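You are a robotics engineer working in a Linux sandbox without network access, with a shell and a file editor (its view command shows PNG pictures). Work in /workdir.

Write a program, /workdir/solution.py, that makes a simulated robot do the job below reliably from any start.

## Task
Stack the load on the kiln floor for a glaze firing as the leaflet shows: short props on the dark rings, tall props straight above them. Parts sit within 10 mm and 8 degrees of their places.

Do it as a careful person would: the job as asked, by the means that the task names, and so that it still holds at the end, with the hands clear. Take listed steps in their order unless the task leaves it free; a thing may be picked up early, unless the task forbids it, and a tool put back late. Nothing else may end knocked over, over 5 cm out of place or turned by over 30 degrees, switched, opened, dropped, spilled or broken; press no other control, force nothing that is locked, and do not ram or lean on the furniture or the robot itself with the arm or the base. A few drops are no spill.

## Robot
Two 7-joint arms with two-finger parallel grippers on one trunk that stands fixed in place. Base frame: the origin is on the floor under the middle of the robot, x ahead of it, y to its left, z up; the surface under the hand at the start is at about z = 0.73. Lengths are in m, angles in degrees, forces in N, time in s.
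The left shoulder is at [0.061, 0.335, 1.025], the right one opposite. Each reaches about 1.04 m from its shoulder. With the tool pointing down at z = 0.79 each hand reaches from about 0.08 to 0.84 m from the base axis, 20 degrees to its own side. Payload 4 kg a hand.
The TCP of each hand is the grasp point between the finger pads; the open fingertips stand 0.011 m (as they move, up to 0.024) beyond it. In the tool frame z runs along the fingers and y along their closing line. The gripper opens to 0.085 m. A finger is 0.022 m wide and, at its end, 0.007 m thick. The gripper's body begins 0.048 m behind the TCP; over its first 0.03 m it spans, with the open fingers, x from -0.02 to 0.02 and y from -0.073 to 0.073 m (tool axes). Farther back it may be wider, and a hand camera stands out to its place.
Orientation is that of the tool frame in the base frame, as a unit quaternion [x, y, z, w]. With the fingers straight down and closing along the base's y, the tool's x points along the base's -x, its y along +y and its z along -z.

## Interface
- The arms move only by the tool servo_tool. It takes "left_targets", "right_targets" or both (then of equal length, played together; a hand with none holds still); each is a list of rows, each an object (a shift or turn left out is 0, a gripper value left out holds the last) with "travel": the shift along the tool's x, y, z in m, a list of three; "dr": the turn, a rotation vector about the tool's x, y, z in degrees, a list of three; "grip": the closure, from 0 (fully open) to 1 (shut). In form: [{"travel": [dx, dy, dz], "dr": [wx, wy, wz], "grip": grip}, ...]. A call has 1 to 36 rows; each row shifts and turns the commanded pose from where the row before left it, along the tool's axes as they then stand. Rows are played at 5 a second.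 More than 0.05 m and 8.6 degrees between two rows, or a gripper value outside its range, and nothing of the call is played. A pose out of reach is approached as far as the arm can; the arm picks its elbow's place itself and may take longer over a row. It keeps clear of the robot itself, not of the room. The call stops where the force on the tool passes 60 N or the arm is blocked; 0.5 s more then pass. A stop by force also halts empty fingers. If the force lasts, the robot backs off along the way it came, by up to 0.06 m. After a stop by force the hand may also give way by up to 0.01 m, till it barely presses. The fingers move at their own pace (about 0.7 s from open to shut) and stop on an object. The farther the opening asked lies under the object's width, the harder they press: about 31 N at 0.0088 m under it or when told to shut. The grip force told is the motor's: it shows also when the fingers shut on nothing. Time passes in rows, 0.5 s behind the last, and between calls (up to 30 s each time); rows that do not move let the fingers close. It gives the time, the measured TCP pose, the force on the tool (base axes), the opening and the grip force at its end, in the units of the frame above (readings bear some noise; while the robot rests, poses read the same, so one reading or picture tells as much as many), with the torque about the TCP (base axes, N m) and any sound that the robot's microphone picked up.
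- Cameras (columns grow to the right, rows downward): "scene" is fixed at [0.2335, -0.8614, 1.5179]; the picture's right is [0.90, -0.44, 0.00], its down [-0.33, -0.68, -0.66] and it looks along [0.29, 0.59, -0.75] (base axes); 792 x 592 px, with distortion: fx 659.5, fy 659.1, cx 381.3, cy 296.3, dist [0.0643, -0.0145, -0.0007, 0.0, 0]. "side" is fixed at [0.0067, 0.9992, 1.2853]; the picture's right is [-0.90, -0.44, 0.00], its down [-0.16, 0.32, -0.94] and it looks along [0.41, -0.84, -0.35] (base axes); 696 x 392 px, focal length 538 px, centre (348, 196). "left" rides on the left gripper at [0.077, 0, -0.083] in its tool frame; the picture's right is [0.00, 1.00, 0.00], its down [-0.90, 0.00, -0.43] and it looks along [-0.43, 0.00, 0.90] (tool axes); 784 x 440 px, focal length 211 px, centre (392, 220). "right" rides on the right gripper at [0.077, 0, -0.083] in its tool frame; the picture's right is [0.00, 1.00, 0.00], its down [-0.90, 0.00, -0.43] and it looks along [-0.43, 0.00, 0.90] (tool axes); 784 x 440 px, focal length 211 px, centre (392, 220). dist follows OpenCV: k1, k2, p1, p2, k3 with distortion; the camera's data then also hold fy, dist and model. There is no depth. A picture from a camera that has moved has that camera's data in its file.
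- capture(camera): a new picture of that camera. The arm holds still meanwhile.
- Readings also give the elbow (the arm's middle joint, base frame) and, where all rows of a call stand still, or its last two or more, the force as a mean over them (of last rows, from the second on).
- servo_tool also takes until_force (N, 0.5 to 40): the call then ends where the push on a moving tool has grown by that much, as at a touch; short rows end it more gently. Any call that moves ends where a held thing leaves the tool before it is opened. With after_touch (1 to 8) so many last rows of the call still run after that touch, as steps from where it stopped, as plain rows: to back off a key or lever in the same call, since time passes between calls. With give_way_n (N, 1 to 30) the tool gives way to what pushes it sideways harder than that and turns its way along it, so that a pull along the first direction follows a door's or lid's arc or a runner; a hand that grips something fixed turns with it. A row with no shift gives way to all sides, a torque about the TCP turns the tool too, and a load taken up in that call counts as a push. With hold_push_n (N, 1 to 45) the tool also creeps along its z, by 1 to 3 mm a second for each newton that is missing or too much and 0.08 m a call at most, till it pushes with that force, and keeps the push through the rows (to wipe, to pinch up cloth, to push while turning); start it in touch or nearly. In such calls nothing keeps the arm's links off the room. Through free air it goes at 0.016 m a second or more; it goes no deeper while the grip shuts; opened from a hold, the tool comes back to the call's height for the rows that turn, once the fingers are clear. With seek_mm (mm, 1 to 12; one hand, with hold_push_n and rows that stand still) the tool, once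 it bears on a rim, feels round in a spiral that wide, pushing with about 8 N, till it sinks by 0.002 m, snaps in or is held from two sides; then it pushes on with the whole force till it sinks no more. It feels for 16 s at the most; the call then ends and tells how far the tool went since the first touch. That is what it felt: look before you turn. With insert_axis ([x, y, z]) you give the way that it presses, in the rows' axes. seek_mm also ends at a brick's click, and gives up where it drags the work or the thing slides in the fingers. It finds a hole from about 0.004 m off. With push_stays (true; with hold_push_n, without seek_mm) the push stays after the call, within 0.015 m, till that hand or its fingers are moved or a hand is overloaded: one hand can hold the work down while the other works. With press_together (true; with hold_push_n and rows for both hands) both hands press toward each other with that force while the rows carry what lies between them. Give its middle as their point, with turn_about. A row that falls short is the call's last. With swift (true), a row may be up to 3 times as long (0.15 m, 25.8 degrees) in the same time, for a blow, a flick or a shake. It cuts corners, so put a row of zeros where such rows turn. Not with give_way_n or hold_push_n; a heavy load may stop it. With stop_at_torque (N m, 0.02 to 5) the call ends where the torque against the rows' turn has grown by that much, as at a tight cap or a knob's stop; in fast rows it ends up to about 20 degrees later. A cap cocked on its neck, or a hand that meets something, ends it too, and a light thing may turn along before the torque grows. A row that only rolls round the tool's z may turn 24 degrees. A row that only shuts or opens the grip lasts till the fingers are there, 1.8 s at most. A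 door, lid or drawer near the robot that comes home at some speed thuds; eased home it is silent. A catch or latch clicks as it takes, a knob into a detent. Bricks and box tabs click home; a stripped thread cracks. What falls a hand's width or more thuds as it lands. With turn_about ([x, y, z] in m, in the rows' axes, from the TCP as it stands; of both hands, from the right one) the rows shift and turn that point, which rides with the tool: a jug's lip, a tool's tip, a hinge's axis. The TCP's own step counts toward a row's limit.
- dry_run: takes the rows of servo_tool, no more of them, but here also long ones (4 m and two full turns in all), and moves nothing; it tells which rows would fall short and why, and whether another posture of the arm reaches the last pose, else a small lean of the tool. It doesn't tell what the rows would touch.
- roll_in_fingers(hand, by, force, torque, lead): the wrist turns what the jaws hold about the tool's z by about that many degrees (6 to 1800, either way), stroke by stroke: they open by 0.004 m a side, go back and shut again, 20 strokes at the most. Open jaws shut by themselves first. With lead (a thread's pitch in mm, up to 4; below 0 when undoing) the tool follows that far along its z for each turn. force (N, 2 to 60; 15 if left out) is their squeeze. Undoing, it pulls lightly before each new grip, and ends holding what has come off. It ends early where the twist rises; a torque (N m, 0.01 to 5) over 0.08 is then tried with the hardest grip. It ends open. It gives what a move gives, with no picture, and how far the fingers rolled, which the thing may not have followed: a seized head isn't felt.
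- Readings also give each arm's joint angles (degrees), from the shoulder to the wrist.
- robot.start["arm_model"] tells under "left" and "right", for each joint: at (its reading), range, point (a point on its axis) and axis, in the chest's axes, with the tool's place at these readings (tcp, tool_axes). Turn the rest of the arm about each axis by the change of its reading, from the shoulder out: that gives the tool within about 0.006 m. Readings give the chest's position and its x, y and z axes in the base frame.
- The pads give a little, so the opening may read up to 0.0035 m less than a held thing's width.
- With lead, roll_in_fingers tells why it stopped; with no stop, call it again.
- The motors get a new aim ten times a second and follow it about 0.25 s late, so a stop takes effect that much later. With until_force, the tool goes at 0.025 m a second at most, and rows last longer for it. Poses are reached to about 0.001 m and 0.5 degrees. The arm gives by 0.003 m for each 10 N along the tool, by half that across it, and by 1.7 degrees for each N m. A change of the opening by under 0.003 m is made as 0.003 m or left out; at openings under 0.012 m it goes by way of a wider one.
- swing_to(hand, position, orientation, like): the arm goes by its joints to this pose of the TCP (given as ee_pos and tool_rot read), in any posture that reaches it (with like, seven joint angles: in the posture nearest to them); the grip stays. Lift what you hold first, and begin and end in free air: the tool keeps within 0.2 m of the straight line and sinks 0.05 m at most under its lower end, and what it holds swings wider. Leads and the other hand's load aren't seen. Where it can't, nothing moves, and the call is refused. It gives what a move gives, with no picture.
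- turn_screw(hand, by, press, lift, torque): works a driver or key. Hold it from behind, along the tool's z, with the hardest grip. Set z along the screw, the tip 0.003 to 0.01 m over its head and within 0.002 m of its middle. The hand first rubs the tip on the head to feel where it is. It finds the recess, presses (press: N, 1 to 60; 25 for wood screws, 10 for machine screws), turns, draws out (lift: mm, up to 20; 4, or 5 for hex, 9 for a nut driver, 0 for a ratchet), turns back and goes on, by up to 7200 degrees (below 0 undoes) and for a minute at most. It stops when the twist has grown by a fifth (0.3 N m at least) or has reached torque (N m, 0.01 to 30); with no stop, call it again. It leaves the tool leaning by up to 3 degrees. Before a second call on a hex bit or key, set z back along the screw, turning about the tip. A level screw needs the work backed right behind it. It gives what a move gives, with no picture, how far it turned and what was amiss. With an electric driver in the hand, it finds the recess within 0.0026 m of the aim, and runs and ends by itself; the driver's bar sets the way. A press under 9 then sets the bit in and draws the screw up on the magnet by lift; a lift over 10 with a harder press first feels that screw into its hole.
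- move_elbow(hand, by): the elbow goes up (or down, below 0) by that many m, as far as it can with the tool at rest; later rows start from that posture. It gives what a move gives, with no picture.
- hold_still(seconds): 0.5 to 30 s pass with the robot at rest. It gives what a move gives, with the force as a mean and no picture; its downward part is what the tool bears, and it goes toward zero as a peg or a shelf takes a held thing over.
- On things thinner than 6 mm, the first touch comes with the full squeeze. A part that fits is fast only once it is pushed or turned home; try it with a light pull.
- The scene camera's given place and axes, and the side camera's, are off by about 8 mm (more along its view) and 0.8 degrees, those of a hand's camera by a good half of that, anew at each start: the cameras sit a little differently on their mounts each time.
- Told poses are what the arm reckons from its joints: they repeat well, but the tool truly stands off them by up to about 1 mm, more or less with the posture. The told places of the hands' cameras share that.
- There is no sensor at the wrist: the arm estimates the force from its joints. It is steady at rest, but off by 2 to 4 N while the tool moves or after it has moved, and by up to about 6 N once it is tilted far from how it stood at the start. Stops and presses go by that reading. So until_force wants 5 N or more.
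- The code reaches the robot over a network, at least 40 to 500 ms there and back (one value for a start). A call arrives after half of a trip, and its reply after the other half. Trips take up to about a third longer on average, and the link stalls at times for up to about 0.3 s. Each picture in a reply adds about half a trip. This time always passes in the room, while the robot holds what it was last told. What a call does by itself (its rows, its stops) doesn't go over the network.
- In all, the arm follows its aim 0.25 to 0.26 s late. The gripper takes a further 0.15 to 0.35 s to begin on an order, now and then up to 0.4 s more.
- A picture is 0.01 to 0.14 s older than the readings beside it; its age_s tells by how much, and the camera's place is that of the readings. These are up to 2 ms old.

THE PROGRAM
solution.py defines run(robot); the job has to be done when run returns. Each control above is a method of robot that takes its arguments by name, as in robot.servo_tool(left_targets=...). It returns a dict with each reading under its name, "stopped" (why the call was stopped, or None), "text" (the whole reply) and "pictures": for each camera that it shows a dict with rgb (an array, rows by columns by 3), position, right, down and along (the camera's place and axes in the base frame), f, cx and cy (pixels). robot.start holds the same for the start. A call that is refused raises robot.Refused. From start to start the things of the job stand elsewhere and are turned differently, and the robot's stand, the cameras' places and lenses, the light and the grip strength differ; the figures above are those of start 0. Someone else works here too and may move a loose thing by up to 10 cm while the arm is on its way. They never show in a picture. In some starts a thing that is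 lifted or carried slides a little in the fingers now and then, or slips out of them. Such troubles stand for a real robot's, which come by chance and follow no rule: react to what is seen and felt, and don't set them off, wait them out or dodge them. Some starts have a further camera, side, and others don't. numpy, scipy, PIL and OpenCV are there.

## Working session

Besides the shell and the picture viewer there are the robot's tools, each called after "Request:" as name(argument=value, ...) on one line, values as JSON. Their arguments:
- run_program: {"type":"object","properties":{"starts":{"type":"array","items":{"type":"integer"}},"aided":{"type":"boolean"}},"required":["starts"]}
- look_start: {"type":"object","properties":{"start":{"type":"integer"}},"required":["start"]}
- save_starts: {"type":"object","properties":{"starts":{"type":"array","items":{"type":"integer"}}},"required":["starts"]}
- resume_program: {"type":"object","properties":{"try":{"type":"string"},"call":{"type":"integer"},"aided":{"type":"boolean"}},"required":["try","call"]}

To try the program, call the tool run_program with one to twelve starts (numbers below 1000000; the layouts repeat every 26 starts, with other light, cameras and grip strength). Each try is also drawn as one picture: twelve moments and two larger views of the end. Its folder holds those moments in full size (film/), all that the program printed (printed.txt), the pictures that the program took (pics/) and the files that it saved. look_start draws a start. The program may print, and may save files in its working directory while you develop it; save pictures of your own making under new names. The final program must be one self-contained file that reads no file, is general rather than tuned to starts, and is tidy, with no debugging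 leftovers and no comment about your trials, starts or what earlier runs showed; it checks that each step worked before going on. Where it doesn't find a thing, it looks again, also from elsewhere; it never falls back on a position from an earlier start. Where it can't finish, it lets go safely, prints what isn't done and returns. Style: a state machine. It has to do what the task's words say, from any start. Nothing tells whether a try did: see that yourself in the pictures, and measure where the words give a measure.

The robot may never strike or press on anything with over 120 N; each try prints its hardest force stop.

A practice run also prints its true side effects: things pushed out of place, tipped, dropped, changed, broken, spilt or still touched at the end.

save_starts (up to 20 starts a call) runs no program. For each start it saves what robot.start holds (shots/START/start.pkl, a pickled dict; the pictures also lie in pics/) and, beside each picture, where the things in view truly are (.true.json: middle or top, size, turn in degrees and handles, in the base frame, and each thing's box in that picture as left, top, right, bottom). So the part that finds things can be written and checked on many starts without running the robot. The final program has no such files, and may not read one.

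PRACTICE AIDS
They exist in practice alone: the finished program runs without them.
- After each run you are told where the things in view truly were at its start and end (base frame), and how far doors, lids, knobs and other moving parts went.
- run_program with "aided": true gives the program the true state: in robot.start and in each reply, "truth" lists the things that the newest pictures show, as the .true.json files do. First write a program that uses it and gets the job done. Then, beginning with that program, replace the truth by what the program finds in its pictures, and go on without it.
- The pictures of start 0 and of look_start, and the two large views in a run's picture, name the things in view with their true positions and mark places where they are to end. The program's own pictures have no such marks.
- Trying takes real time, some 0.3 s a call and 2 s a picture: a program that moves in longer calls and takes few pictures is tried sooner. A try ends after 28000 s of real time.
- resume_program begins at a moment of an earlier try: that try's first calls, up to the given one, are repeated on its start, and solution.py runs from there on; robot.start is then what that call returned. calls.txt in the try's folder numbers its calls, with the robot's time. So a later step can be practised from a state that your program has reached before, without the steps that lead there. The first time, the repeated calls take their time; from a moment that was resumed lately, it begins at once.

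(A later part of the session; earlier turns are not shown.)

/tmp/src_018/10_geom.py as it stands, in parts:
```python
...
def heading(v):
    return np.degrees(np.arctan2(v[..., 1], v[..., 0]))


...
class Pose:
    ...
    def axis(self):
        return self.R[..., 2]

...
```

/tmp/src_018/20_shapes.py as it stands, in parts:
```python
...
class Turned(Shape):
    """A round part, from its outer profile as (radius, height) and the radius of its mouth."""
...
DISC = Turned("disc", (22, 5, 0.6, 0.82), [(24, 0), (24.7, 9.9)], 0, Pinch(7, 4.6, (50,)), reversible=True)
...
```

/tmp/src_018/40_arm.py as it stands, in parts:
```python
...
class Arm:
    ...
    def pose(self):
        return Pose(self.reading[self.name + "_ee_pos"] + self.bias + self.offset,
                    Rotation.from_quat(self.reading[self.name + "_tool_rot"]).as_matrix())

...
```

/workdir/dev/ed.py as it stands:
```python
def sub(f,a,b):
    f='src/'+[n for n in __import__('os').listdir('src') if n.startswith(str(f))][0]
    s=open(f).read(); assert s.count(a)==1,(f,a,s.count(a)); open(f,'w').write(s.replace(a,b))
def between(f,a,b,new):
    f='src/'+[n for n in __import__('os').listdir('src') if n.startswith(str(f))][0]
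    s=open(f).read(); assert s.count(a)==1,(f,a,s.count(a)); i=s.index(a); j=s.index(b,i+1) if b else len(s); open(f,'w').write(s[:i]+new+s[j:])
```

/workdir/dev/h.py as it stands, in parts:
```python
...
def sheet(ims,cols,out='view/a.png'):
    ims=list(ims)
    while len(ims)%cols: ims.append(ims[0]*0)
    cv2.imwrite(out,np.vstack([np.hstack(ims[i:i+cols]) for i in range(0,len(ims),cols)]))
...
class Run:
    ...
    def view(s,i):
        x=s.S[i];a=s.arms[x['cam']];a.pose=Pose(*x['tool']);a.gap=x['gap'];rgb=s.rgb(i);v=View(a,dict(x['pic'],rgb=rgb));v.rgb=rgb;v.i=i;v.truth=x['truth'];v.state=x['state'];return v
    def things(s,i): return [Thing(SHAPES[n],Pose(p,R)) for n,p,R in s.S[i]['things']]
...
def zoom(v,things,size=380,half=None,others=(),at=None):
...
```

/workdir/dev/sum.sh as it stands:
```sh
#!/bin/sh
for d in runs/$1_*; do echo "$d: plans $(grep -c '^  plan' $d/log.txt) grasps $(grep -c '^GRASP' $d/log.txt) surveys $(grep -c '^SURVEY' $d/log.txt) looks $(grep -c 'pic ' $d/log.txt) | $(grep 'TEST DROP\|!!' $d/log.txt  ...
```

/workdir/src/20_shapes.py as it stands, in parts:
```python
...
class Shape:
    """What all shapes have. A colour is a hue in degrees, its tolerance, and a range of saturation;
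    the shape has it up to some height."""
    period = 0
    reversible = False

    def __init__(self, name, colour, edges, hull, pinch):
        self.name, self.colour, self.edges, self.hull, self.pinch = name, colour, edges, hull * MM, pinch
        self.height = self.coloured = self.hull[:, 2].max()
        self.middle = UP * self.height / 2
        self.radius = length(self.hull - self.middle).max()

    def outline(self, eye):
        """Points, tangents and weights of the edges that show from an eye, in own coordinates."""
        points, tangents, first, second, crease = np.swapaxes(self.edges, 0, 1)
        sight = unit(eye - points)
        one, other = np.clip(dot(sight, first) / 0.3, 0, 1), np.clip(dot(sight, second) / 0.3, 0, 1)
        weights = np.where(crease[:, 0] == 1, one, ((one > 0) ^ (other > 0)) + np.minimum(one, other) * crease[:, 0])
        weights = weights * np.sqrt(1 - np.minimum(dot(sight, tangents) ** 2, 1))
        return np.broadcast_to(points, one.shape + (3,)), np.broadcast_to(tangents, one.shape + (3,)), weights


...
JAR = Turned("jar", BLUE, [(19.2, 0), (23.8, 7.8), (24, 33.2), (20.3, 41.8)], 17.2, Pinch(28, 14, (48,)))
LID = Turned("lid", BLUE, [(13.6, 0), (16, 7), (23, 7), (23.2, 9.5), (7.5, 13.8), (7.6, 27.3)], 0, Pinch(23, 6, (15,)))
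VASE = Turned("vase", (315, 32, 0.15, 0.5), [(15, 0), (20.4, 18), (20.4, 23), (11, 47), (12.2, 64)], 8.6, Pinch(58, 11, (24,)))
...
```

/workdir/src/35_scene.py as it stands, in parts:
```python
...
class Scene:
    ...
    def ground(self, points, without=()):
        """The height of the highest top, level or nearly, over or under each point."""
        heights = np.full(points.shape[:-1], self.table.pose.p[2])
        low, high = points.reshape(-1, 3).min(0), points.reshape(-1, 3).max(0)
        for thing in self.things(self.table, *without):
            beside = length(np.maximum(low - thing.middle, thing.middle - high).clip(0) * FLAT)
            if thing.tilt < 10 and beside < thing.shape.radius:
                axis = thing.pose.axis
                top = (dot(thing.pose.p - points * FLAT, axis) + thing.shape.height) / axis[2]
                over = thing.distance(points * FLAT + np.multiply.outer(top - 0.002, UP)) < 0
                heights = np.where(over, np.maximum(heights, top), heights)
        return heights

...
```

Request:
run_program(starts=[55,59,62,63,64,65,66,67,68,69], aided=true)

```text
start 55: the program ran to its end; ended at 1197 s after 564 calls; force stops 0; side effects: none; picture: runs/021_start55/film.png
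truly, at the start (base frame, m): kiln floor middle [0.413, -0.05, 0.761], turned -90.0 degrees; short kiln prop middle [0.222, 0.233, 0.76], turned 0.0 degrees; short kiln prop middle [0.391, 0.391, 0.743], turned -2.0 degrees; short kiln prop middle [0.254, 0.172, 0.76], turned 73.0 degrees; vented kiln batt middle [0.455, 0.205, 0.751], turned -90.0 degrees; tall kiln prop middle [0.267, -0.298, 0.77], turned 98.0 degrees; tall kiln prop middle [0.24, -0.488, 0.743], turned 180.0 degrees; tall kiln prop middle [0.238, -0.347, 0.77], turned -24.0 degrees; vented kiln batt middle [0.455, -0.305, 0.751], turned -90.0 degrees; salt dish middle [0.309, 0.33, 0.752], turned -116.0 degrees; small tumbler middle [0.333, -0.352, 0.764], turned -9.0 degrees; salt dish middle [0.33, 0.225, 0.752], turned -90.0 degrees; small tumbler middle [0.43, -0.496, 0.749], turned -5.0 degrees; cone pack middle [0.25, 0.12, 0.756], turned -90.0 degrees; egg cup middle [0.319, -0.293, 0.76], turned -170.0 degrees; little jar middle [0.331, 0.158, 0.76], turned 0.0 degrees
truly, at the end (base frame, m): kiln floor middle [0.413, -0.05, 0.761], turned -90.0 degrees; short kiln prop middle [0.374, -0.117, 0.805], turned -90.0 degrees; short kiln prop middle [0.468, -0.05, 0.805], turned 73.0 degrees; short kiln prop middle [0.374, 0.015, 0.805], turned -3.0 degrees; vented kiln batt middle [0.42, -0.05, 0.83], turned -90.0 degrees; tall kiln prop middle [0.374, 0.016, 0.866], turned 90.0 degrees; tall kiln prop middle [0.467, -0.049, 0.866], turned 11.0 degrees; tall kiln prop middle [0.373, -0.117, 0.866], turned -73.0 degrees; vented kiln batt middle [0.421, -0.05, 0.901], turned -90.0 degrees; salt dish middle [0.449, -0.108, 0.797], turned -50.0 degrees; small tumbler middle [0.45, 0.007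, 0.86], turned -71.0 degrees; salt dish middle [0.448, 0.008, 0.797], turned -75.0 degrees; small tumbler middle [0.449, -0.109, 0.86], turned 47.0 degrees; cone pack middle [0.379, -0.05, 0.801], turned -89.0 degrees; egg cup middle [0.379, -0.051, 0.856], turned -21.0 degrees; little jar middle [0.449, 0.008, 0.927], turned 0.0 degrees
test drop tall prop
Halted in CARRY: test drop
test drop tall prop
Halted in CARRY: test drop
The load is stacked.
t 1197 calls 564 pics 197 real 744 cpu 62 mem 303

start 59: the program ran to its end; ended at 1149 s after 534 calls; force stops 0; side effects: none; picture: runs/021_start59/film.png
truly, at the start (base frame, m): kiln floor middle [0.463, 0.0, 0.761], turned -90.0 degrees; short kiln prop middle [0.327, 0.369, 0.76], turned -90.0 degrees; short kiln prop middle [0.349, 0.302, 0.76], turned 103.0 degrees; short kiln prop middle [0.433, 0.143, 0.76], turned 99.0 degrees; vented kiln batt middle [0.505, 0.255, 0.751], turned -90.0 degrees; tall kiln prop middle [0.435, -0.466, 0.761], turned 128.0 degrees; tall kiln prop middle [0.293, -0.386, 0.77], turned -115.0 degrees; tall kiln prop middle [0.303, -0.299, 0.77], turned -179.0 degrees; vented kiln batt middle [0.505, -0.255, 0.751], turned -90.0 degrees; salt dish middle [0.469, 0.408, 0.75], turned 9.0 degrees; small tumbler middle [0.434, -0.417, 0.759], turned 178.0 degrees; salt dish middle [0.39, 0.396, 0.752], turned 97.0 degrees; small tumbler middle [0.38, -0.28, 0.764], turned -90.0 degrees; cone pack middle [0.271, 0.173, 0.756], turned 82.0 degrees; egg cup middle [0.38, -0.205, 0.76], turned -90.0 degrees; little jar middle [0.344, 0.168, 0.76], turned -123.0 degrees
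truly, at the end (base frame, m): kiln floor middle [0.463, 0.0, 0.761], turned -90.0 degrees; short kiln prop middle [0.518, 0.002, 0.805], turned -43.0 degrees; short kiln prop middle [0.423, -0.065, 0.805], turned -2.0 degrees; short kiln prop middle [0.424, 0.068, 0.805], turned -65.0 degrees; vented kiln batt middle [0.472, 0.001, 0.901], turned -90.0 degrees; tall kiln prop middle [0.518, 0.001, 0.866], turned 36.0 degrees; tall kiln prop middle [0.424, -0.065, 0.866], turned 19.0 degrees; tall kiln prop middle [0.424, 0.066, 0.866], turned -71.0 degrees; vented kiln batt middle [0.472, 0.001, 0.83], turned -90.0 degrees; salt dish middle [0.499, 0.059, 0.797], turned -108.0 degrees; small tumbler middle [0.5, -0.056, 0.86], turned 28.0 degrees; salt dish middle [0.499, -0.057, 0.797], turned -178.0 degrees; small tumbler middle [0.5, 0.058, 0.86], turned -165.0 degrees; cone pack middle [0.429, 0.001, 0.801], turned -90.0 degrees; egg cup middle [0.429, -0.001, 0.856], turned -75.0 degrees; little jar middle [0.499, 0.06, 0.927], turned -33.0 degrees
test drop salt dish
Halted in CARRY: test drop
test drop tall prop
Halted in CARRY: test drop
The load is stacked.
t 1148 calls 534 pics 191 real 678 cpu 55 mem 303

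start 62: the program ran to its end; ended at 1107 s after 586 calls; force stops 0; side effects: none; picture: runs/021_start62/film.png
truly, at the start (base frame, m): kiln floor middle [0.513, 0.0, 0.761], turned -90.0 degrees; short kiln prop middle [0.309, 0.369, 0.76], turned 101.0 degrees; short kiln prop middle [0.557, 0.383, 0.76], turned -49.0 degrees; short kiln prop middle [0.35, 0.24, 0.76], turned -90.0 degrees; vented kiln batt middle [0.555, 0.255, 0.751], turned -90.0 degrees; tall kiln prop middle [0.513, -0.443, 0.743], turned 1.0 degrees; tall kiln prop middle [0.376, -0.456, 0.761], turned -111.0 degrees; tall kiln prop middle [0.437, -0.328, 0.77], turned 3.0 degrees; vented kiln batt middle [0.555, -0.255, 0.751], turned -90.0 degrees; salt dish middle [0.475, 0.41, 0.749], turned 162.0 degrees; small tumbler middle [0.463, -0.449, 0.749], turned -176.0 degrees; salt dish middle [0.43, 0.275, 0.752], turned -90.0 degrees; small tumbler middle [0.43, -0.28, 0.764], turned -90.0 degrees; cone pack middle [0.447, 0.223, 0.756], turned 1.0 degrees; egg cup middle [0.392, -0.191, 0.76], turned 81.0 degrees; little jar middle [0.415, 0.168, 0.76], turned 8.0 degrees
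truly, at the end (base frame, m): kiln floor middle [0.513, 0.0, 0.761], turned -90.0 degrees; short kiln prop middle [0.569, -0.001, 0.805], turned 160.0 degrees; short kiln prop middle [0.472, -0.067, 0.805], turned 12.0 degrees; short kiln prop middle [0.473, 0.066, 0.805], turned 121.0 degrees; vented kiln batt middle [0.519, 0.0, 0.83], turned -90.0 degrees; tall kiln prop middle [0.567, 0.0, 0.866], turned 33.0 degrees; tall kiln prop middle [0.474, -0.065, 0.866], turned 37.0 degrees; tall kiln prop middle [0.473, 0.066, 0.866], turned -102.0 degrees; vented kiln batt middle [0.52, 0.001, 0.901], turned -90.0 degrees; salt dish middle [0.548, -0.058, 0.797], turned -46.0 degrees; small tumbler middle [0.548, -0.058, 0.86], turned 23.0 degrees; salt dish middle [0.55, 0.059, 0.797], turned -29.0 degrees; small tumbler middle [0.548, 0.058, 0.86], turned -44.0 degrees; cone pack middle [0.478, 0.001, 0.801], turned -90.0 degrees; egg cup middle [0.479, 0.0, 0.856], turned -131.0 degrees; little jar middle [0.546, 0.056, 0.927], turned -66.0 degrees
test drop salt dish
Halted in CARRY: test drop
test drop tumbler
Halted in CARRY: test drop
Halted in SET_DOWN: stopped in row 4 (right hand): the force on the tool changed by as much as was asked; the commanded pose now lies on the row's line, as far along as the tool got
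The load is stacked.
t 1107 calls 586 pics 211 real 706 cpu 81 mem 303

start 63: the program ran to its end; ended at 967 s after 533 calls; force stops 0; side effects: none; picture: runs/021_start63/film.png
truly, at the start (base frame, m): kiln floor middle [0.463, 0.05, 0.761], turned -90.0 degrees; short kiln prop middle [0.297, 0.363, 0.76], turned 120.0 degrees; short kiln prop middle [0.347, 0.386, 0.76], turned -69.0 degrees; short kiln prop middle [0.37, 0.288, 0.76], turned -117.0 degrees; vented kiln batt middle [0.505, 0.305, 0.751], turned -90.0 degrees; tall kiln prop middle [0.316, -0.403, 0.761], turned 124.0 degrees; tall kiln prop middle [0.319, -0.217, 0.77], turned 35.0 degrees; tall kiln prop middle [0.369, -0.401, 0.743], turned 180.0 degrees; vented kiln batt middle [0.505, -0.205, 0.751], turned -90.0 degrees; salt dish middle [0.371, 0.464, 0.748], turned 18.0 degrees; small tumbler middle [0.353, -0.298, 0.764], turned 166.0 degrees; salt dish middle [0.448, 0.427, 0.752], turned 3.0 degrees; small tumbler middle [0.503, -0.417, 0.755], turned -168.0 degrees; cone pack middle [0.3, 0.22, 0.756], turned -90.0 degrees; egg cup middle [0.38, -0.155, 0.76], turned -90.0 degrees; little jar middle [0.365, 0.219, 0.76], turned 148.0 degrees
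truly, at the end (base frame, m): kiln floor middle [0.463, 0.05, 0.761], turned -90.0 degrees; short kiln prop middle [0.424, -0.016, 0.805], turned -16.0 degrees; short kiln prop middle [0.519, 0.051, 0.805], turned 157.0 degrees; short kiln prop middle [0.424, 0.116, 0.805], turned -86.0 degrees; vented kiln batt middle [0.47, 0.05, 0.901], turned -90.0 degrees; tall kiln prop middle [0.424, -0.016, 0.866], turned -86.0 degrees; tall kiln prop middle [0.424, 0.115, 0.866], turned -40.0 degrees; tall kiln prop middle [0.517, 0.051, 0.866], turned -41.0 degrees; vented kiln batt middle [0.471, 0.05, 0.83], turned -90.0 degrees; salt dish middle [0.501, -0.008, 0.797], turned -24.0 degrees; small tumbler middle [0.499, 0.107, 0.86], turned 98.0 degrees; salt dish middle [0.499, 0.109, 0.797], turned -162.0 degrees; small tumbler middle [0.5, -0.008, 0.86], turned 149.0 degrees; cone pack middle [0.428, 0.051, 0.801], turned -90.0 degrees; egg cup middle [0.428, 0.05, 0.856], turned 0.0 degrees; little jar middle [0.498, 0.108, 0.927], turned -148.0 degrees
test drop disc
Halted in CARRY: test drop
test drop disc
Halted in CARRY: test drop
The load is stacked.
t 967 calls 533 pics 191 real 613 cpu 60 mem 295

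start 64: the program ran to its end; ended at 1070 s after 535 calls; force stops 0; side effects: none; picture: runs/021_start64/film.png
truly, at the start (base frame, m): kiln floor middle [0.513, -0.05, 0.761], turned -90.0 degrees; short kiln prop middle [0.347, 0.344, 0.76], turned -6.0 degrees; short kiln prop middle [0.319, 0.258, 0.76], turned 161.0 degrees; short kiln prop middle [0.35, 0.19, 0.76], turned -90.0 degrees; vented kiln batt middle [0.555, 0.205, 0.751], turned -90.0 degrees; tall kiln prop middle [0.389, -0.554, 0.761], turned 47.0 degrees; tall kiln prop middle [0.477, -0.526, 0.761], turned -52.0 degrees; tall kiln prop middle [0.441, -0.288, 0.77], turned 13.0 degrees; vented kiln batt middle [0.555, -0.305, 0.751], turned -90.0 degrees; salt dish middle [0.499, 0.346, 0.752], turned 48.0 degrees; small tumbler middle [0.419, -0.504, 0.749], turned -1.0 degrees; salt dish middle [0.436, 0.261, 0.752], turned -39.0 degrees; small tumbler middle [0.332, -0.43, 0.764], turned 38.0 degrees; cone pack middle [0.354, 0.137, 0.756], turned -9.0 degrees; egg cup middle [0.558, -0.432, 0.76], turned -5.0 degrees; little jar middle [0.43, 0.14, 0.76], turned -90.0 degrees
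truly, at the end (base frame, m): kiln floor middle [0.513, -0.05, 0.761], turned -90.0 degrees; short kiln prop middle [0.569, -0.049, 0.805], turned -157.0 degrees; short kiln prop middle [0.476, -0.115, 0.805], turned -2.0 degrees; short kiln prop middle [0.473, 0.016, 0.805], turned -180.0 degrees; vented kiln batt middle [0.52, -0.05, 0.901], turned -90.0 degrees; tall kiln prop middle [0.567, -0.05, 0.866], turned 150.0 degrees; tall kiln prop middle [0.475, -0.116, 0.866], turned -128.0 degrees; tall kiln prop middle [0.473, 0.016, 0.866], turned 47.0 degrees; vented kiln batt middle [0.521, -0.05, 0.83], turned -90.0 degrees; salt dish middle [0.549, -0.108, 0.797], turned 152.0 degrees; small tumbler middle [0.55, -0.107, 0.86], turned 91.0 degrees; salt dish middle [0.55, 0.008, 0.797], turned 37.0 degrees; small tumbler middle [0.549, 0.007, 0.86], turned -8.0 degrees; cone pack middle [0.479, -0.05, 0.801], turned -90.0 degrees; egg cup middle [0.479, -0.05, 0.856], turned 24.0 degrees; little jar middle [0.549, 0.006, 0.927], turned 150.0 degrees
test drop tall prop
Halted in CARRY: test drop
test drop tumbler
Halted in CARRY: test drop
Halted in SET_DOWN: stopped in row 3 (right hand): the force on the tool changed by as much as was asked; the commanded pose now lies on the row's line, as far along as the tool got
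The load is stacked.
t 1070 calls 535 pics 192 real 663 cpu 56 mem 303

start 65: the program ran to its end; ended at 1093 s after 484 calls; force stops 0; side effects: none; picture: runs/021_start65/film.png
truly, at the start (base frame, m): kiln floor middle [0.463, 0.05, 0.761], turned -90.0 degrees; short kiln prop middle [0.439, 0.479, 0.743], turned -180.0 degrees; short kiln prop middle [0.382, 0.449, 0.76], turned 42.0 degrees; short kiln prop middle [0.282, 0.292, 0.76], turned 176.0 degrees; vented kiln batt middle [0.505, 0.305, 0.751], turned -90.0 degrees; tall kiln prop middle [0.528, -0.392, 0.761], turned -5.0 degrees; tall kiln prop middle [0.439, -0.325, 0.77], turned -27.0 degrees; tall kiln prop middle [0.641, -0.224, 0.743], turned -94.0 degrees; vented kiln batt middle [0.505, -0.205, 0.751], turned -90.0 degrees; salt dish middle [0.318, 0.412, 0.752], turned 179.0 degrees; small tumbler middle [0.421, -0.417, 0.755], turned 3.0 degrees; salt dish middle [0.38, 0.325, 0.752], turned -90.0 degrees; small tumbler middle [0.34, -0.199, 0.764], turned 52.0 degrees; cone pack middle [0.269, -0.007, 0.756], turned -151.0 degrees; egg cup middle [0.342, -0.312, 0.76], turned -21.0 degrees; little jar middle [0.38, 0.24, 0.76], turned -90.0 degrees
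truly, at the end (base frame, m): kiln floor middle [0.463, 0.05, 0.761], turned -90.0 degrees; short kiln prop middle [0.519, 0.048, 0.805], turned 18.0 degrees; short kiln prop middle [0.424, -0.016, 0.805], turned -92.0 degrees; short kiln prop middle [0.422, 0.116, 0.805], turned -132.0 degrees; vented kiln batt middle [0.511, 0.164, 0.786], turned -90.0 degrees; tall kiln prop middle [0.528, -0.392, 0.761], turned -5.0 degrees; tall kiln prop middle [0.439, -0.325, 0.77], turned -27.0 degrees; tall kiln prop middle [0.641, -0.224, 0.743], turned -94.0 degrees; vented kiln batt middle [0.505, -0.205, 0.751], turned -90.0 degrees; salt dish middle [0.499, -0.008, 0.797], turned -135.0 degrees; small tumbler middle [0.329, -0.381, 0.755], turned 3.0 degrees; salt dish middle [0.481, 0.062, 0.797], turned 121.0 degrees; small tumbler middle [0.34, -0.199, 0.764], turned 52.0 degrees; cone pack middle [0.429, 0.049, 0.801], turned -90.0 degrees; egg cup middle [0.342, -0.312, 0.76], turned -21.0 degrees; little jar middle [0.38, 0.24, 0.76], turned -90.0 degrees
test drop batt
Halted in CARRY: test drop
Can't go on: too many tries at plans for the batt
Not done: step 4 batt, step 5 tall prop, step 5 tall prop, step 5 tall prop, step 6 egg cup, step 6 tumbler, step 6 tumbler, step 7 batt, step 8 cup, step 8 disc, step 8 jar, step 9 vase, step 9 lid
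t 1092 calls 484 pics 186 real 615 cpu 78 mem 303

start 66: the program ran to its end; ended at 1263 s after 589 calls; force stops 0; side effects: none; picture: runs/021_start66/film.png
truly, at the start (base frame, m): kiln floor middle [0.474, 0.087, 0.761], turned 95.0 degrees; short kiln prop middle [0.396, 0.398, 0.76], turned -85.0 degrees; short kiln prop middle [0.304, 0.433, 0.76], turned 130.0 degrees; short kiln prop middle [0.3, 0.29, 0.76], turned -90.0 degrees; vented kiln batt middle [0.505, 0.305, 0.751], turned -90.0 degrees; tall kiln prop middle [0.438, -0.345, 0.77], turned 12.0 degrees; tall kiln prop middle [0.398, -0.416, 0.761], turned 169.0 degrees; tall kiln prop middle [0.33, -0.235, 0.77], turned 20.0 degrees; vented kiln batt middle [0.505, -0.205, 0.751], turned -90.0 degrees; salt dish middle [0.478, 0.46, 0.749], turned 139.0 degrees; small tumbler middle [0.313, -0.34, 0.764], turned -152.0 degrees; salt dish middle [0.38, 0.325, 0.752], turned -90.0 degrees; small tumbler middle [0.392, -0.253, 0.764], turned -33.0 degrees; cone pack middle [0.3, 0.22, 0.756], turned -90.0 degrees; egg cup middle [0.483, -0.388, 0.749], turned -177.0 degrees; little jar middle [0.359, 0.25, 0.76], turned 121.0 degrees
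truly, at the end (base frame, m): kiln floor middle [0.474, 0.087, 0.761], turned 95.0 degrees; short kiln prop middle [0.509, 0.156, 0.805], turned -79.0 degrees; short kiln prop middle [0.419, 0.082, 0.805], turned 135.0 degrees; short kiln prop middle [0.518, 0.024, 0.805], turned -147.0 degrees; vented kiln batt middle [0.466, 0.087, 0.83], turned -85.0 degrees; tall kiln prop middle [0.508, 0.157, 0.866], turned -57.0 degrees; tall kiln prop middle [0.419, 0.083, 0.866], turned -37.0 degrees; tall kiln prop middle [0.519, 0.024, 0.866], turned 40.0 degrees; vented kiln batt middle [0.465, 0.086, 0.901], turned -85.0 degrees; salt dish middle [0.433, 0.142, 0.797], turned -89.0 degrees; small tumbler middle [0.432, 0.142, 0.86], turned -116.0 degrees; salt dish middle [0.442, 0.027, 0.797], turned -161.0 degrees; small tumbler middle [0.443, 0.026, 0.86], turned 78.0 degrees; cone pack middle [0.51, 0.09, 0.801], turned 94.0 degrees; egg cup middle [0.509, 0.089, 0.856], turned -11.0 degrees; little jar middle [0.442, 0.025, 0.927], turned 155.0 degrees
test drop salt dish
Halted in CARRY: test drop
Halted in SET_DOWN: the egg cup has turned in the fingers
test drop tumbler
Halted in CARRY: test drop
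The load is stacked.
t 1262 calls 589 pics 210 real 782 cpu 71 mem 303

start 67: the program ran to its end; ended at 1054 s after 553 calls; force stops 0; side effects: none; picture: runs/021_start67/film.png
truly, at the start (base frame, m): kiln floor middle [0.566, 0.051, 0.761], turned -90.0 degrees; short kiln prop middle [0.371, 0.341, 0.76], turned -20.0 degrees; short kiln prop middle [0.465, 0.477, 0.743], turned -2.0 degrees; short kiln prop middle [0.586, 0.187, 0.76], turned 91.0 degrees; vented kiln batt middle [0.606, 0.307, 0.751], turned -90.0 degrees; tall kiln prop middle [0.391, -0.285, 0.77], turned 139.0 degrees; tall kiln prop middle [0.539, -0.34, 0.77], turned -89.0 degrees; tall kiln prop middle [0.578, -0.431, 0.761], turned 54.0 degrees; vented kiln batt middle [0.61, -0.203, 0.751], turned -90.0 degrees; salt dish middle [0.503, 0.46, 0.749], turned 125.0 degrees; small tumbler middle [0.597, -0.338, 0.764], turned 62.0 degrees; salt dish middle [0.36, 0.417, 0.752], turned 119.0 degrees; small tumbler middle [0.424, -0.344, 0.764], turned -70.0 degrees; cone pack middle [0.401, 0.22, 0.756], turned -90.0 degrees; egg cup middle [0.484, -0.154, 0.76], turned -90.0 degrees; little jar middle [0.481, 0.241, 0.76], turned -90.0 degrees
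truly, at the end (base frame, m): kiln floor middle [0.566, 0.051, 0.761], turned -90.0 degrees; short kiln prop middle [0.526, -0.016, 0.805], turned -124.0 degrees; short kiln prop middle [0.62, 0.052, 0.805], turned -167.0 degrees; short kiln prop middle [0.525, 0.118, 0.805], turned 2.0 degrees; vented kiln batt middle [0.574, 0.051, 0.83], turned -89.0 degrees; tall kiln prop middle [0.526, 0.115, 0.866], turned 79.0 degrees; tall kiln prop middle [0.526, -0.016, 0.866], turned -83.0 degrees; tall kiln prop middle [0.622, 0.052, 0.866], turned -140.0 degrees; vented kiln batt middle [0.572, 0.051, 0.901], turned -89.0 degrees; salt dish middle [0.601, 0.11, 0.797], turned -167.0 degrees; small tumbler middle [0.601, 0.11, 0.86], turned -104.0 degrees; salt dish middle [0.602, -0.008, 0.797], turned -30.0 degrees; small tumbler middle [0.602, -0.007, 0.86], turned -118.0 degrees; cone pack middle [0.532, 0.051, 0.801], turned -90.0 degrees; egg cup middle [0.532, 0.051, 0.856], turned -59.0 degrees; little jar middle [0.601, 0.113, 0.927], turned 61.0 degrees
test drop salt dish
Halted in CARRY: test drop
test drop tumbler
Halted in CARRY: test drop
The load is stacked.
t 1054 calls 553 pics 200 real 668 cpu 71 mem 302

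start 68: the program ran to its end; ended at 1217 s after 571 calls; force stops 0; side effects: none; picture: runs/021_start68/film.png
truly, at the start (base frame, m): kiln floor middle [0.463, 0.0, 0.761], turned -90.0 degrees; short kiln prop middle [0.507, 0.381, 0.76], turned 173.0 degrees; short kiln prop middle [0.263, 0.312, 0.76], turned -8.0 degrees; short kiln prop middle [0.3, 0.24, 0.76], turned -90.0 degrees; vented kiln batt middle [0.505, 0.255, 0.751], turned -90.0 degrees; tall kiln prop middle [0.302, -0.316, 0.77], turned -152.0 degrees; tall kiln prop middle [0.373, -0.498, 0.761], turned -16.0 degrees; tall kiln prop middle [0.285, -0.256, 0.77], turned 83.0 degrees; vented kiln batt middle [0.505, -0.255, 0.751], turned -90.0 degrees; salt dish middle [0.434, 0.397, 0.752], turned -39.0 degrees; small tumbler middle [0.388, -0.204, 0.764], turned -62.0 degrees; salt dish middle [0.355, 0.282, 0.752], turned 68.0 degrees; small tumbler middle [0.561, -0.428, 0.749], turned 3.0 degrees; cone pack middle [0.315, 0.186, 0.756], turned 82.0 degrees; egg cup middle [0.454, -0.474, 0.751], turned 26.0 degrees; little jar middle [0.38, 0.19, 0.76], turned -90.0 degrees
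truly, at the end (base frame, m): kiln floor middle [0.463, 0.0, 0.761], turned -90.0 degrees; short kiln prop middle [0.518, 0.0, 0.805], turned 36.0 degrees; short kiln prop middle [0.422, -0.066, 0.805], turned -100.0 degrees; short kiln prop middle [0.423, 0.067, 0.805], turned -166.0 degrees; vented kiln batt middle [0.47, 0.0, 0.83], turned -90.0 degrees; tall kiln prop middle [0.425, -0.066, 0.866], turned 117.0 degrees; tall kiln prop middle [0.517, 0.0, 0.866], turned -32.0 degrees; tall kiln prop middle [0.425, 0.066, 0.866], turned 21.0 degrees; vented kiln batt middle [0.471, 0.0, 0.901], turned -90.0 degrees; salt dish middle [0.499, -0.059, 0.797], turned 65.0 degrees; small tumbler middle [0.499, 0.058, 0.86], turned -136.0 degrees; salt dish middle [0.499, 0.058, 0.797], turned 115.0 degrees; small tumbler middle [0.499, -0.057, 0.86], turned 128.0 degrees; cone pack middle [0.428, 0.0, 0.801], turned -90.0 degrees; egg cup middle [0.43, 0.001, 0.856], turned -18.0 degrees; little jar middle [0.498, 0.058, 0.927], turned -15.0 degrees
test drop tumbler
Halted in CARRY: test drop
test drop tumbler
Halted in CARRY: test drop
Halted in GRASP: the fingers didn't close on the lid
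The load is stacked.
t 1217 calls 571 pics 202 real 725 cpu 67 mem 295

start 69: the program ran to its end; ended at 1224 s after 637 calls; force stops 0; side effects: none; picture: runs/021_start69/film.png
truly, at the start (base frame, m): kiln floor middle [0.413, 0.05, 0.761], turned -90.0 degrees; short kiln prop middle [0.212, 0.403, 0.76], turned 119.0 degrees; short kiln prop middle [0.27, 0.37, 0.76], turned -146.0 degrees; short kiln prop middle [0.25, 0.29, 0.76], turned -90.0 degrees; vented kiln batt middle [0.455, 0.305, 0.751], turned -90.0 degrees; tall kiln prop middle [0.338, -0.399, 0.761], turned 134.0 degrees; tall kiln prop middle [0.257, -0.407, 0.761], turned 170.0 degrees; tall kiln prop middle [0.411, -0.404, 0.761], turned -94.0 degrees; vented kiln batt middle [0.455, -0.205, 0.751], turned -90.0 degrees; salt dish middle [0.318, 0.429, 0.752], turned 76.0 degrees; small tumbler middle [0.33, -0.305, 0.764], turned -90.0 degrees; salt dish middle [0.391, 0.43, 0.752], turned 77.0 degrees; small tumbler middle [0.35, -0.239, 0.764], turned 125.0 degrees; cone pack middle [0.225, 0.233, 0.756], turned -31.0 degrees; egg cup middle [0.347, -0.158, 0.76], turned -97.0 degrees; little jar middle [0.33, 0.24, 0.76], turned -90.0 degrees
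truly, at the end (base frame, m): kiln floor middle [0.413, 0.05, 0.761], turned -90.0 degrees; short kiln prop middle [0.467, 0.05, 0.805], turned -1.0 degrees; short kiln prop middle [0.374, -0.016, 0.805], turned 48.0 degrees; short kiln prop middle [0.373, 0.116, 0.805], turned 78.0 degrees; vented kiln batt middle [0.419, 0.05, 0.901], turned -90.0 degrees; tall kiln prop middle [0.374, 0.114, 0.866], turned -122.0 degrees; tall kiln prop middle [0.469, 0.05, 0.866], turned 125.0 degrees; tall kiln prop middle [0.373, -0.016, 0.866], turned 100.0 degrees; vented kiln batt middle [0.421, 0.05, 0.83], turned -90.0 degrees; salt dish middle [0.449, -0.007, 0.797], turned 121.0 degrees; small tumbler middle [0.45, -0.008, 0.86], turned -165.0 degrees; salt dish middle [0.449, 0.106, 0.797], turned 45.0 degrees; small tumbler middle [0.45, 0.107, 0.86], turned 18.0 degrees; cone pack middle [0.379, 0.05, 0.801], turned -90.0 degrees; egg cup middle [0.378, 0.05, 0.856], turned -37.0 degrees; little jar middle [0.449, 0.106, 0.927], turned 135.0 degrees
test drop short prop
Halted in CARRY: test drop
test drop tall prop
Halted in CARRY: test drop
Halted in GRASP: the fingers didn't close on the disc
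Halted in GRASP: the fingers didn't close on the disc
Halted in GRASP: the fingers didn't close on the disc
Halted in GRASP: the fingers didn't close on the disc
Halted in GRASP: the fingers didn't close on the disc
Halted in GRASP: the fingers didn't close on the disc
Halted in GRASP: the fingers didn't close on the disc
Halted in GRASP: the fingers didn't close on the lid
Halted in GRASP: the fingers didn't close on the lid
The load is stacked.
t 1224 calls 637 pics 222 real 729 cpu 60 mem 303
```

```bash
cd /workdir && dev/sum.sh 021 | cut -c1-120; grep -n "plan disc" runs/021_start69/log.txt | cut -c1-150; sed -n '/plan disc/,$p' runs/021_start69/log.txt | head -40 | cut -c1-200;  grep -B8 "didn't close on the lid" runs/021_start69/log.txt runs/021_start68/log.txt -h | grep -v "pic " | cut -c1-150; grep -h "plan lid" runs/021_start6[89]/log.txt
```

```text
runs/021_start55: plans 26 grasps 26 surveys 1 looks 197 | TEST DROP tall prop [375.6,-115.5,916.8];TEST DROP tall prop 
runs/021_start59: plans 25 grasps 24 surveys 1 looks 191 | TEST DROP salt dish [465.9,88.2,882.2];TEST DROP tall prop [3
runs/021_start62: plans 29 grasps 25 surveys 1 looks 211 | TEST DROP salt dish [433.7,275.5,797.6];TEST DROP tumbler [53
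runs/021_start63: plans 26 grasps 24 surveys 1 looks 191 | TEST DROP disc [432.7,-45.2,957.7];TEST DROP disc [473.0,-101
runs/021_start64: plans 26 grasps 23 surveys 1 looks 192 | TEST DROP tall prop [449.4,-216.7,856.1];TEST DROP tumbler [4
runs/021_start65: plans 33 grasps 9 surveys 1 looks 186 | TEST DROP batt [474.9,94.5,876.3];!! Stuck too many tries at p
runs/021_start66: plans 28 grasps 26 surveys 1 looks 210 | TEST DROP salt dish [435.1,144.0,853.2];!! Halted the egg cup
runs/021_start67: plans 27 grasps 26 surveys 1 looks 200 | TEST DROP salt dish [585.0,173.1,854.1];TEST DROP tumbler [43
runs/021_start68: plans 30 grasps 24 surveys 1 looks 202 | TEST DROP tumbler [492.7,-76.6,925.8];TEST DROP tumbler [488.
runs/021_start69: plans 32 grasps 31 surveys 1 looks 222 | TEST DROP short prop [276.3,251.3,852.5];TEST DROP tall prop 
534:  plan disc [246.6,-258.7,744.4] tilt 0 left  [447.6,-7.6,908.0] cost 3.1+1.1 lean 0/0 open 24/24 ease 47/49
555:  plan disc [246.8,-256.1,744.4] tilt 0 left  [447.6,-7.6,908.0] cost 2.5+0.5 lean 0/0 open 24/24 ease 46/49
576:  plan disc [247.0,-258.2,744.4] tilt 0 left  [447.6,-7.6,908.0] cost 2.5+0.5 lean 0/0 open 24/24 ease 47/49
607:  plan disc [244.2,-259.5,744.4] tilt 0 left  [447.6,-7.6,908.0] cost 2.5+0.5 lean 0/0 open 24/24 ease 47/49
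627:  plan disc [241.9,-260.0,744.4] tilt 0 left  [447.6,-7.6,908.0] cost 3.0+0.5 lean 0/0 open 24/24 ease 35/49
647:  plan disc [246.7,-263.8,744.4] tilt 0 left  [447.6,-7.6,908.0] cost 5.0+0.5 lean 0/0 open 24/24 ease 15/49
667:  plan disc [246.9,-264.0,744.4] tilt 0 left  [447.6,-7.6,908.0] cost 5.6+0.5 lean 0/0 open 24/24 ease 48/49
687:  plan disc [252.4,-260.1,744.4] tilt 0 left  [447.6,-7.6,908.0] cost 5.6+0.5 lean 0/0 open 24/24 ease 47/49
708:  plan disc [250.7,-258.3,744.4] tilt 0 right  [447.6,-7.6,908.0] cost 7.0+1.7 lean 15/15 open 24/24 ease 8/47
  plan disc [246.6,-258.7,744.4] tilt 0 left  [447.6,-7.6,908.0] cost 3.1+1.1 lean 0/0 open 24/24 ease 47/49
APPROACH t=738 call 380
    pic 133 call 383
      fit recheck disc q 0.75/1.00 shown 1.0 moved [-0.1,-0.1,0.0] 0.0 
    pic 134 call 385
      fit recheck disc q 0.84/1.00 shown 1.0 moved [-0.6,-0.1,0.0] 0.0 
GRASP t=752 call 385
    pic 135 call 387
      fit grasp disc q 0.84/1.00 shown 1.0 moved [-0.2,0.2,0.0] 0.0 
    call 388 servo_tool stopped: stopped in row 2 (left hand): the held thing left the tool; the commanded pose is now the measured one | ["left joints allow a turn about the tool's z of: [100.0, -310
  grip 0 off plan [-0.4,0.0,-0.0] 0.1 then [-0.3,-1.6,-5.4] 0.3
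  !! Halted the fingers didn't close on the disc
RECOVER t=756 call 388
  grip 74 off plan [-200.6,253.1,163.1] 179.9 then [-0.0,-0.2,-0.3] 0.1
INSPECT t=760 call 390
    pic 136 call 392
    pic 137 call 394
    pic 138 call 396
      fit review disc q 0.83/1.00 shown 3.0 moved [0.8,2.8,-1.3] 1.0 
INSPECT t=772 call 396
CHOOSE t=772 call 396
  plan disc [246.8,-256.1,744.4] tilt 0 left  [447.6,-7.6,908.0] cost 2.5+0.5 lean 0/0 open 24/24 ease 46/49
APPROACH t=772 call 398
    pic 139 call 400
      fit recheck disc q 0.74/1.00 shown 1.0 moved [-0.4,-0.3,0.0] 0.0 
    pic 140 call 402
      fit recheck disc q 0.84/1.00 shown 1.0 moved [1.5,0.1,0.0] 0.0 
GRASP t=778 call 402
    pic 141 call 404
      fit grasp disc q 0.85/1.00 shown 1.0 moved [0.1,0.1,0.0] 0.0 
    call 405 servo_tool stopped: stopped in row 2 (left hand): the held thing left the tool; the commanded pose is now the measured one | ["left joints allow a turn about the tool's z of: [280.0, -130
  grip 0 off plan [0.1,-0.0,-0.1] 0.3 then [1.0,0.8,-5.2] 0.5
  !! Halted the fingers didn't close on the disc
RECOVER t=783 call 405
  grip 74 off plan [-198.2,249.8,163.2] 0.3 then [0.0,0.3,-0.3] 0.0
INSPECT t=787 call 407
    pic 142 call 409
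    pic 143 call 411
    pic 144 call 413
      fit review disc q 0.83/1.00 shown 3.0 moved [-0.9,-1.8,-0.7] 0.6 
  plan lid [446.5,107.8,961.9] tilt 0 left  [447.0,107.7,943.0] cost 2.0+2.9 lean 0/0 open 24/24 ease 46/46
APPROACH t=1150 call 606
      fit recheck lid q 0.44/0.69 shown 0.9 moved [2.3,-0.7,0.0] 0.0 
GRASP t=1157 call 608
      fit grasp lid q 0.45/0.54 shown 0.7 moved [0.3,-0.4,0.0] 0.0 
  grip 0 off plan [0.5,-0.1,0.6] 0.1 then [0.0,-0.0,-0.2] 0.1
  !! Halted the fingers didn't close on the lid
--
  plan lid [447.6,107.1,961.9] tilt 0 left  [447.4,107.6,943.0] cost 1.4+2.3 lean 0/0 open 24/24 ease 33/33
APPROACH t=1180 call 621
      fit recheck lid q 0.47/0.79 shown 0.9 moved [-2.2,-0.0,0.0] 0.0 
GRASP t=1187 call 623
      fit grasp lid q 0.53/0.79 shown 0.7 moved [-0.4,-0.4,0.0] 0.0 
  grip 0 off plan [0.5,0.0,0.5] 0.4 then [-0.1,-0.0,-0.2] 0.1
  !! Halted the fingers didn't close on the lid
--
  plan lid [498.1,57.5,961.8] tilt 0 left  [497.7,57.2,942.8] cost 1.5+2.4 lean 0/0 open 24/24 ease 35/35
APPROACH t=1133 call 547
      fit recheck lid q 0.44/0.76 shown 0.9 moved [-2.3,0.5,0.0] 0.0 
GRASP t=1140 call 549
      fit grasp lid q 0.47/0.74 shown 0.8 moved [-0.5,0.2,0.0] 0.0 
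  grip 0 off plan [0.0,0.0,-0.1] 0.2 then [-0.4,-0.7,-3.4] 0.2
  !! Halted the fingers didn't close on the lid
  plan lid [266.3,98.6,753.0] tilt 0 right  [498.4,57.8,942.8] cost 1.8+3.4 lean 0/0 open 24/24 ease 29/32
  plan lid [496.4,56.8,961.8] tilt 0 right  [497.2,57.8,942.8] cost 2.0+2.8 lean 0/0 open 24/24 ease 32/32
  plan lid [500.1,57.8,961.8] tilt 0 right  [497.2,57.8,942.8] cost 2.0+2.8 lean 0/0 open 24/24 ease 31/32
  plan lid [496.2,59.2,961.8] tilt 0 right  [497.2,57.8,942.8] cost 2.0+2.8 lean 0/0 open 24/24 ease 32/32
  plan lid [497.4,59.4,961.8] tilt 0 right  [497.2,57.8,942.8] cost 2.0+2.8 lean 0/0 open 24/24 ease 30/30
  plan lid [496.9,59.9,961.8] tilt 0 right  [497.5,57.9,942.8] cost 2.0+2.8 lean 0/0 open 24/24 ease 31/32
  plan lid [497.4,60.2,961.8] tilt 0 right  [497.5,57.9,942.8] cost 2.0+2.8 lean 0/0 open 24/24 ease 31/32
  plan lid [497.6,59.9,961.8] tilt 0 left  [497.5,57.9,942.8] cost 2.1+3.0 lean 0/0 open 24/24 ease 40/41
  plan lid [498.1,57.5,961.8] tilt 0 left  [497.7,57.2,942.8] cost 1.5+2.4 lean 0/0 open 24/24 ease 35/35
  plan lid [253.2,144.7,753.1] tilt 0 right  [447.8,107.9,943.0] cost 1.5+2.9 lean 0/0 open 24/24 ease 33/32
  plan lid [445.5,105.2,961.9] tilt 0 right  [447.3,108.3,943.0] cost 2.0+2.9 lean 0/0 open 24/24 ease 32/32
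  plan lid [446.5,107.8,961.9] tilt 0 left  [447.0,107.7,943.0] cost 2.0+2.9 lean 0/0 open 24/24 ease 46/46
  plan lid [447.6,107.1,961.9] tilt 0 left  [447.4,107.6,943.0] cost 1.4+2.3 lean 0/0 open 24/24 ease 33/33
```

```bash
cd /workdir && python3 - <<'E'
exec(open('dev/ed.py').read())
sub(20,'''    the shape has it up to some height."""''','''    the shape has it up to some height. The seat is the height of the foot of what stands on it."""''')
sub(20,"self.height = self.coloured = self.hull[:, 2].max()","self.height = self.coloured = self.seat = self.hull[:, 2].max()")
sub(20,'''LID = Turned(''','''JAR.seat = 0.035
LID = Turned(''')
sub(35,"axis) + thing.shape.height) / axis[2]","axis) + thing.shape.seat) / axis[2]")
E
cat > dev/t13.py <<'E'
exec(open('dev/h.py').read())
R=Run('021_start69');ims=[]
for i in (133,134,135,136,137,138,141,142):
    v=R.view(i);T=R.things(i);t=[t for t in T if t.shape is DISC][0];b=T[2]
    ims.append(zoom(v,[t,b],380,half=110))
print(b.pose.p,heading(b.pose.R[:,0]),t.pose.p)
sheet(ims,4)
E
python3 dev/t13.py; grep -h "grip 0 off" runs/021_start69/log.txt | cut -c1-100 | tail -16; grep "^  floor" runs/021_start69/log.txt
```

```text
[0.36955665 0.05113879 0.73048298] -0.009608092364296677 [ 0.24793172 -0.25632614  0.73948298]
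  grip 0 off plan [0.0,-0.3,-0.2] 0.4 then [-0.0,0.3,-0.3] 0.7
  grip 0 off plan [-0.0,0.6,0.1] 0.3 then [-0.6,-0.4,0.1] 0.0
  grip 0 off plan [-0.4,0.0,-0.0] 0.1 then [-0.3,-1.6,-5.4] 0.3
  grip 0 off plan [0.1,-0.0,-0.1] 0.3 then [1.0,0.8,-5.2] 0.5
  grip 0 off plan [0.2,-0.1,0.4] 0.3 then [-0.5,0.1,0.2] 0.4
  grip 0 off plan [0.1,0.2,-0.1] 0.2 then [1.5,-0.2,-5.1] 0.5
  grip 0 off plan [0.1,-0.1,-0.3] 0.2 then [-1.4,0.9,-5.1] 0.4
  grip 0 off plan [0.6,-0.2,0.4] 0.2 then [-2.2,-1.2,-5.6] 0.4
  grip 0 off plan [-0.1,-0.0,-0.2] 0.2 then [1.5,0.6,-5.1] 0.5
  grip 0 off plan [0.5,0.1,-0.2] 0.1 then [0.4,-0.7,-5.1] 0.3
  grip 0 off plan [-1.4,0.3,0.0] 0.2 then [0.2,-0.0,-0.3] 0.1
  grip 0 off plan [-0.0,-0.2,-0.3] 0.0 then [0.1,0.2,-0.4] 0.0
  grip 0 off plan [-1.3,-0.1,-0.1] 0.3 then [0.1,0.1,-0.2] 0.1
  grip 0 off plan [-0.5,-0.0,-0.3] 0.2 then [0.1,0.1,-0.2] 0.0
  grip 0 off plan [0.5,-0.1,0.6] 0.1 then [0.0,-0.0,-0.2] 0.1
  grip 0 off plan [0.5,0.0,0.5] 0.4 then [-0.1,-0.0,-0.2] 0.1
  floor [419.7,50.5,739.5] -90.1 [[0.7, 1.6, -16.3, 0.0, -0.2, 0.1], [0.3, 1.3, -4.3, -0.3, -0.2, -0.0]] [-1.4,0.2,1.2]
```

View /workdir/view/a.png

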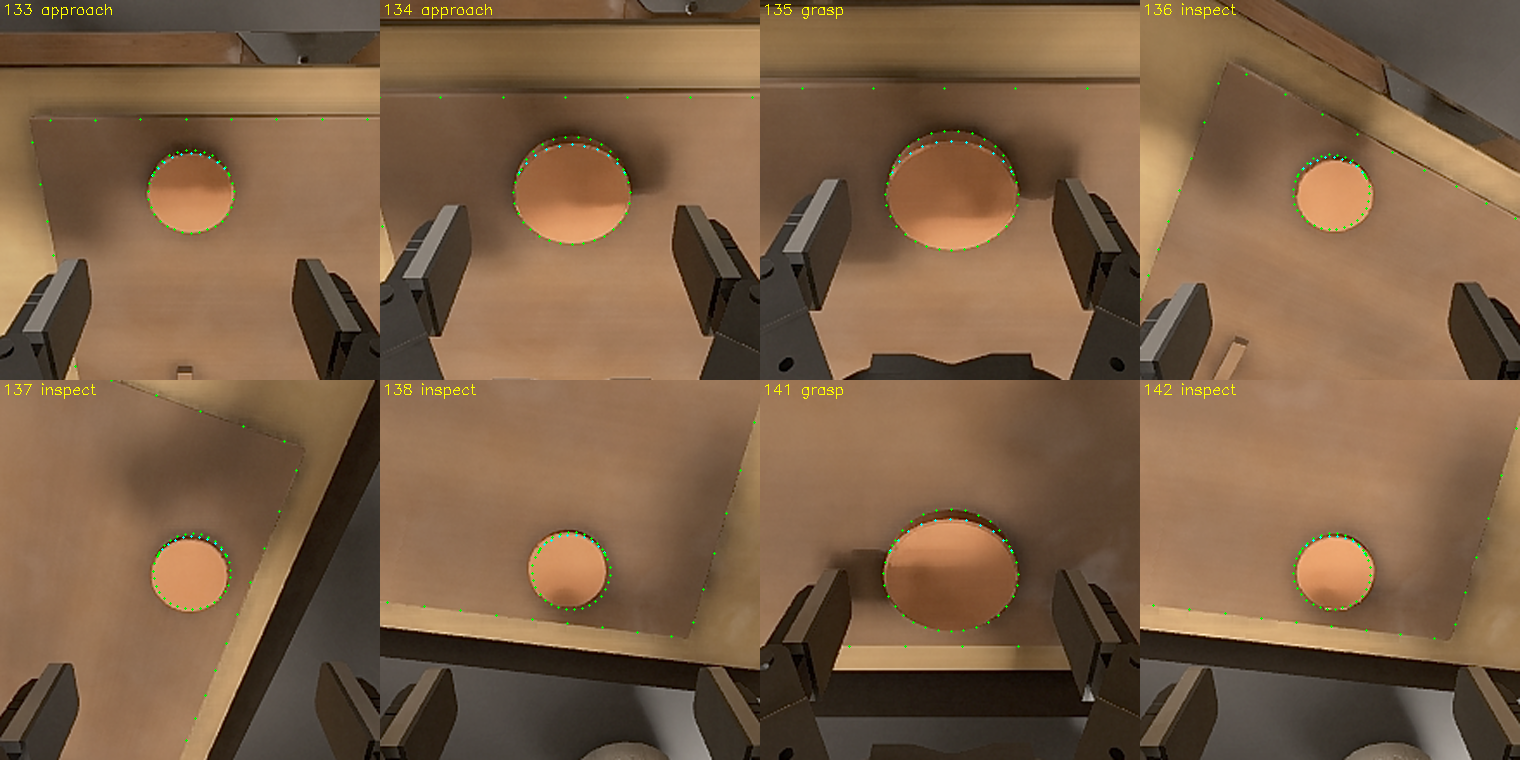

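```bash
cd /workdir && sed -n 385,390p runs/021_start69/calls.txt && cat > solution.py <<'E'
import numpy as np
def run(robot):
    def go(dz=0, gap=None, **k):
        row={"travel":[0,0,dz]}
        if gap is not None: row["grip"]=1-gap/0.085
        r=robot.servo_tool(left_targets=[row,{},{},{}],**k)
        print('dz %.1f gap %s -> z %.1f gap %.1f F %s grip %.0f %s'%(dz*1e3,gap,(r['left_ee_pos'][2]-z0)*1e3,r['left_finger_gap']*1e3,np.round(r['left_contact_force'],1),r['left_grip_force'],(r['stopped'] or '')[25:60]));return r
    r=robot.hold_still(seconds=.5);z0=r['left_ee_pos'][2];print(r['left_ee_pos'],r['left_finger_gap'])
    def to(z,r): return go(r['left_ee_pos'][2]-z0-z)
    r=go(.016,until_force=6); r=to(0,r)
    r=go(0,.06); r=go(.012,until_force=6); r=to(0,r)
    for z in (-.003,-.002,-.001,0,.001):
        r=to(z,r); r=go(0,0); r=go(0,0); r=go(0,.074); r=to(0,r)
E
```

```text
385 751.7 s capture
386 754.0 s servo_tool
387 754.2 s capture
388 756.2 s servo_tool
389 758.1 s servo_tool
390 759.8 s servo_tool
```

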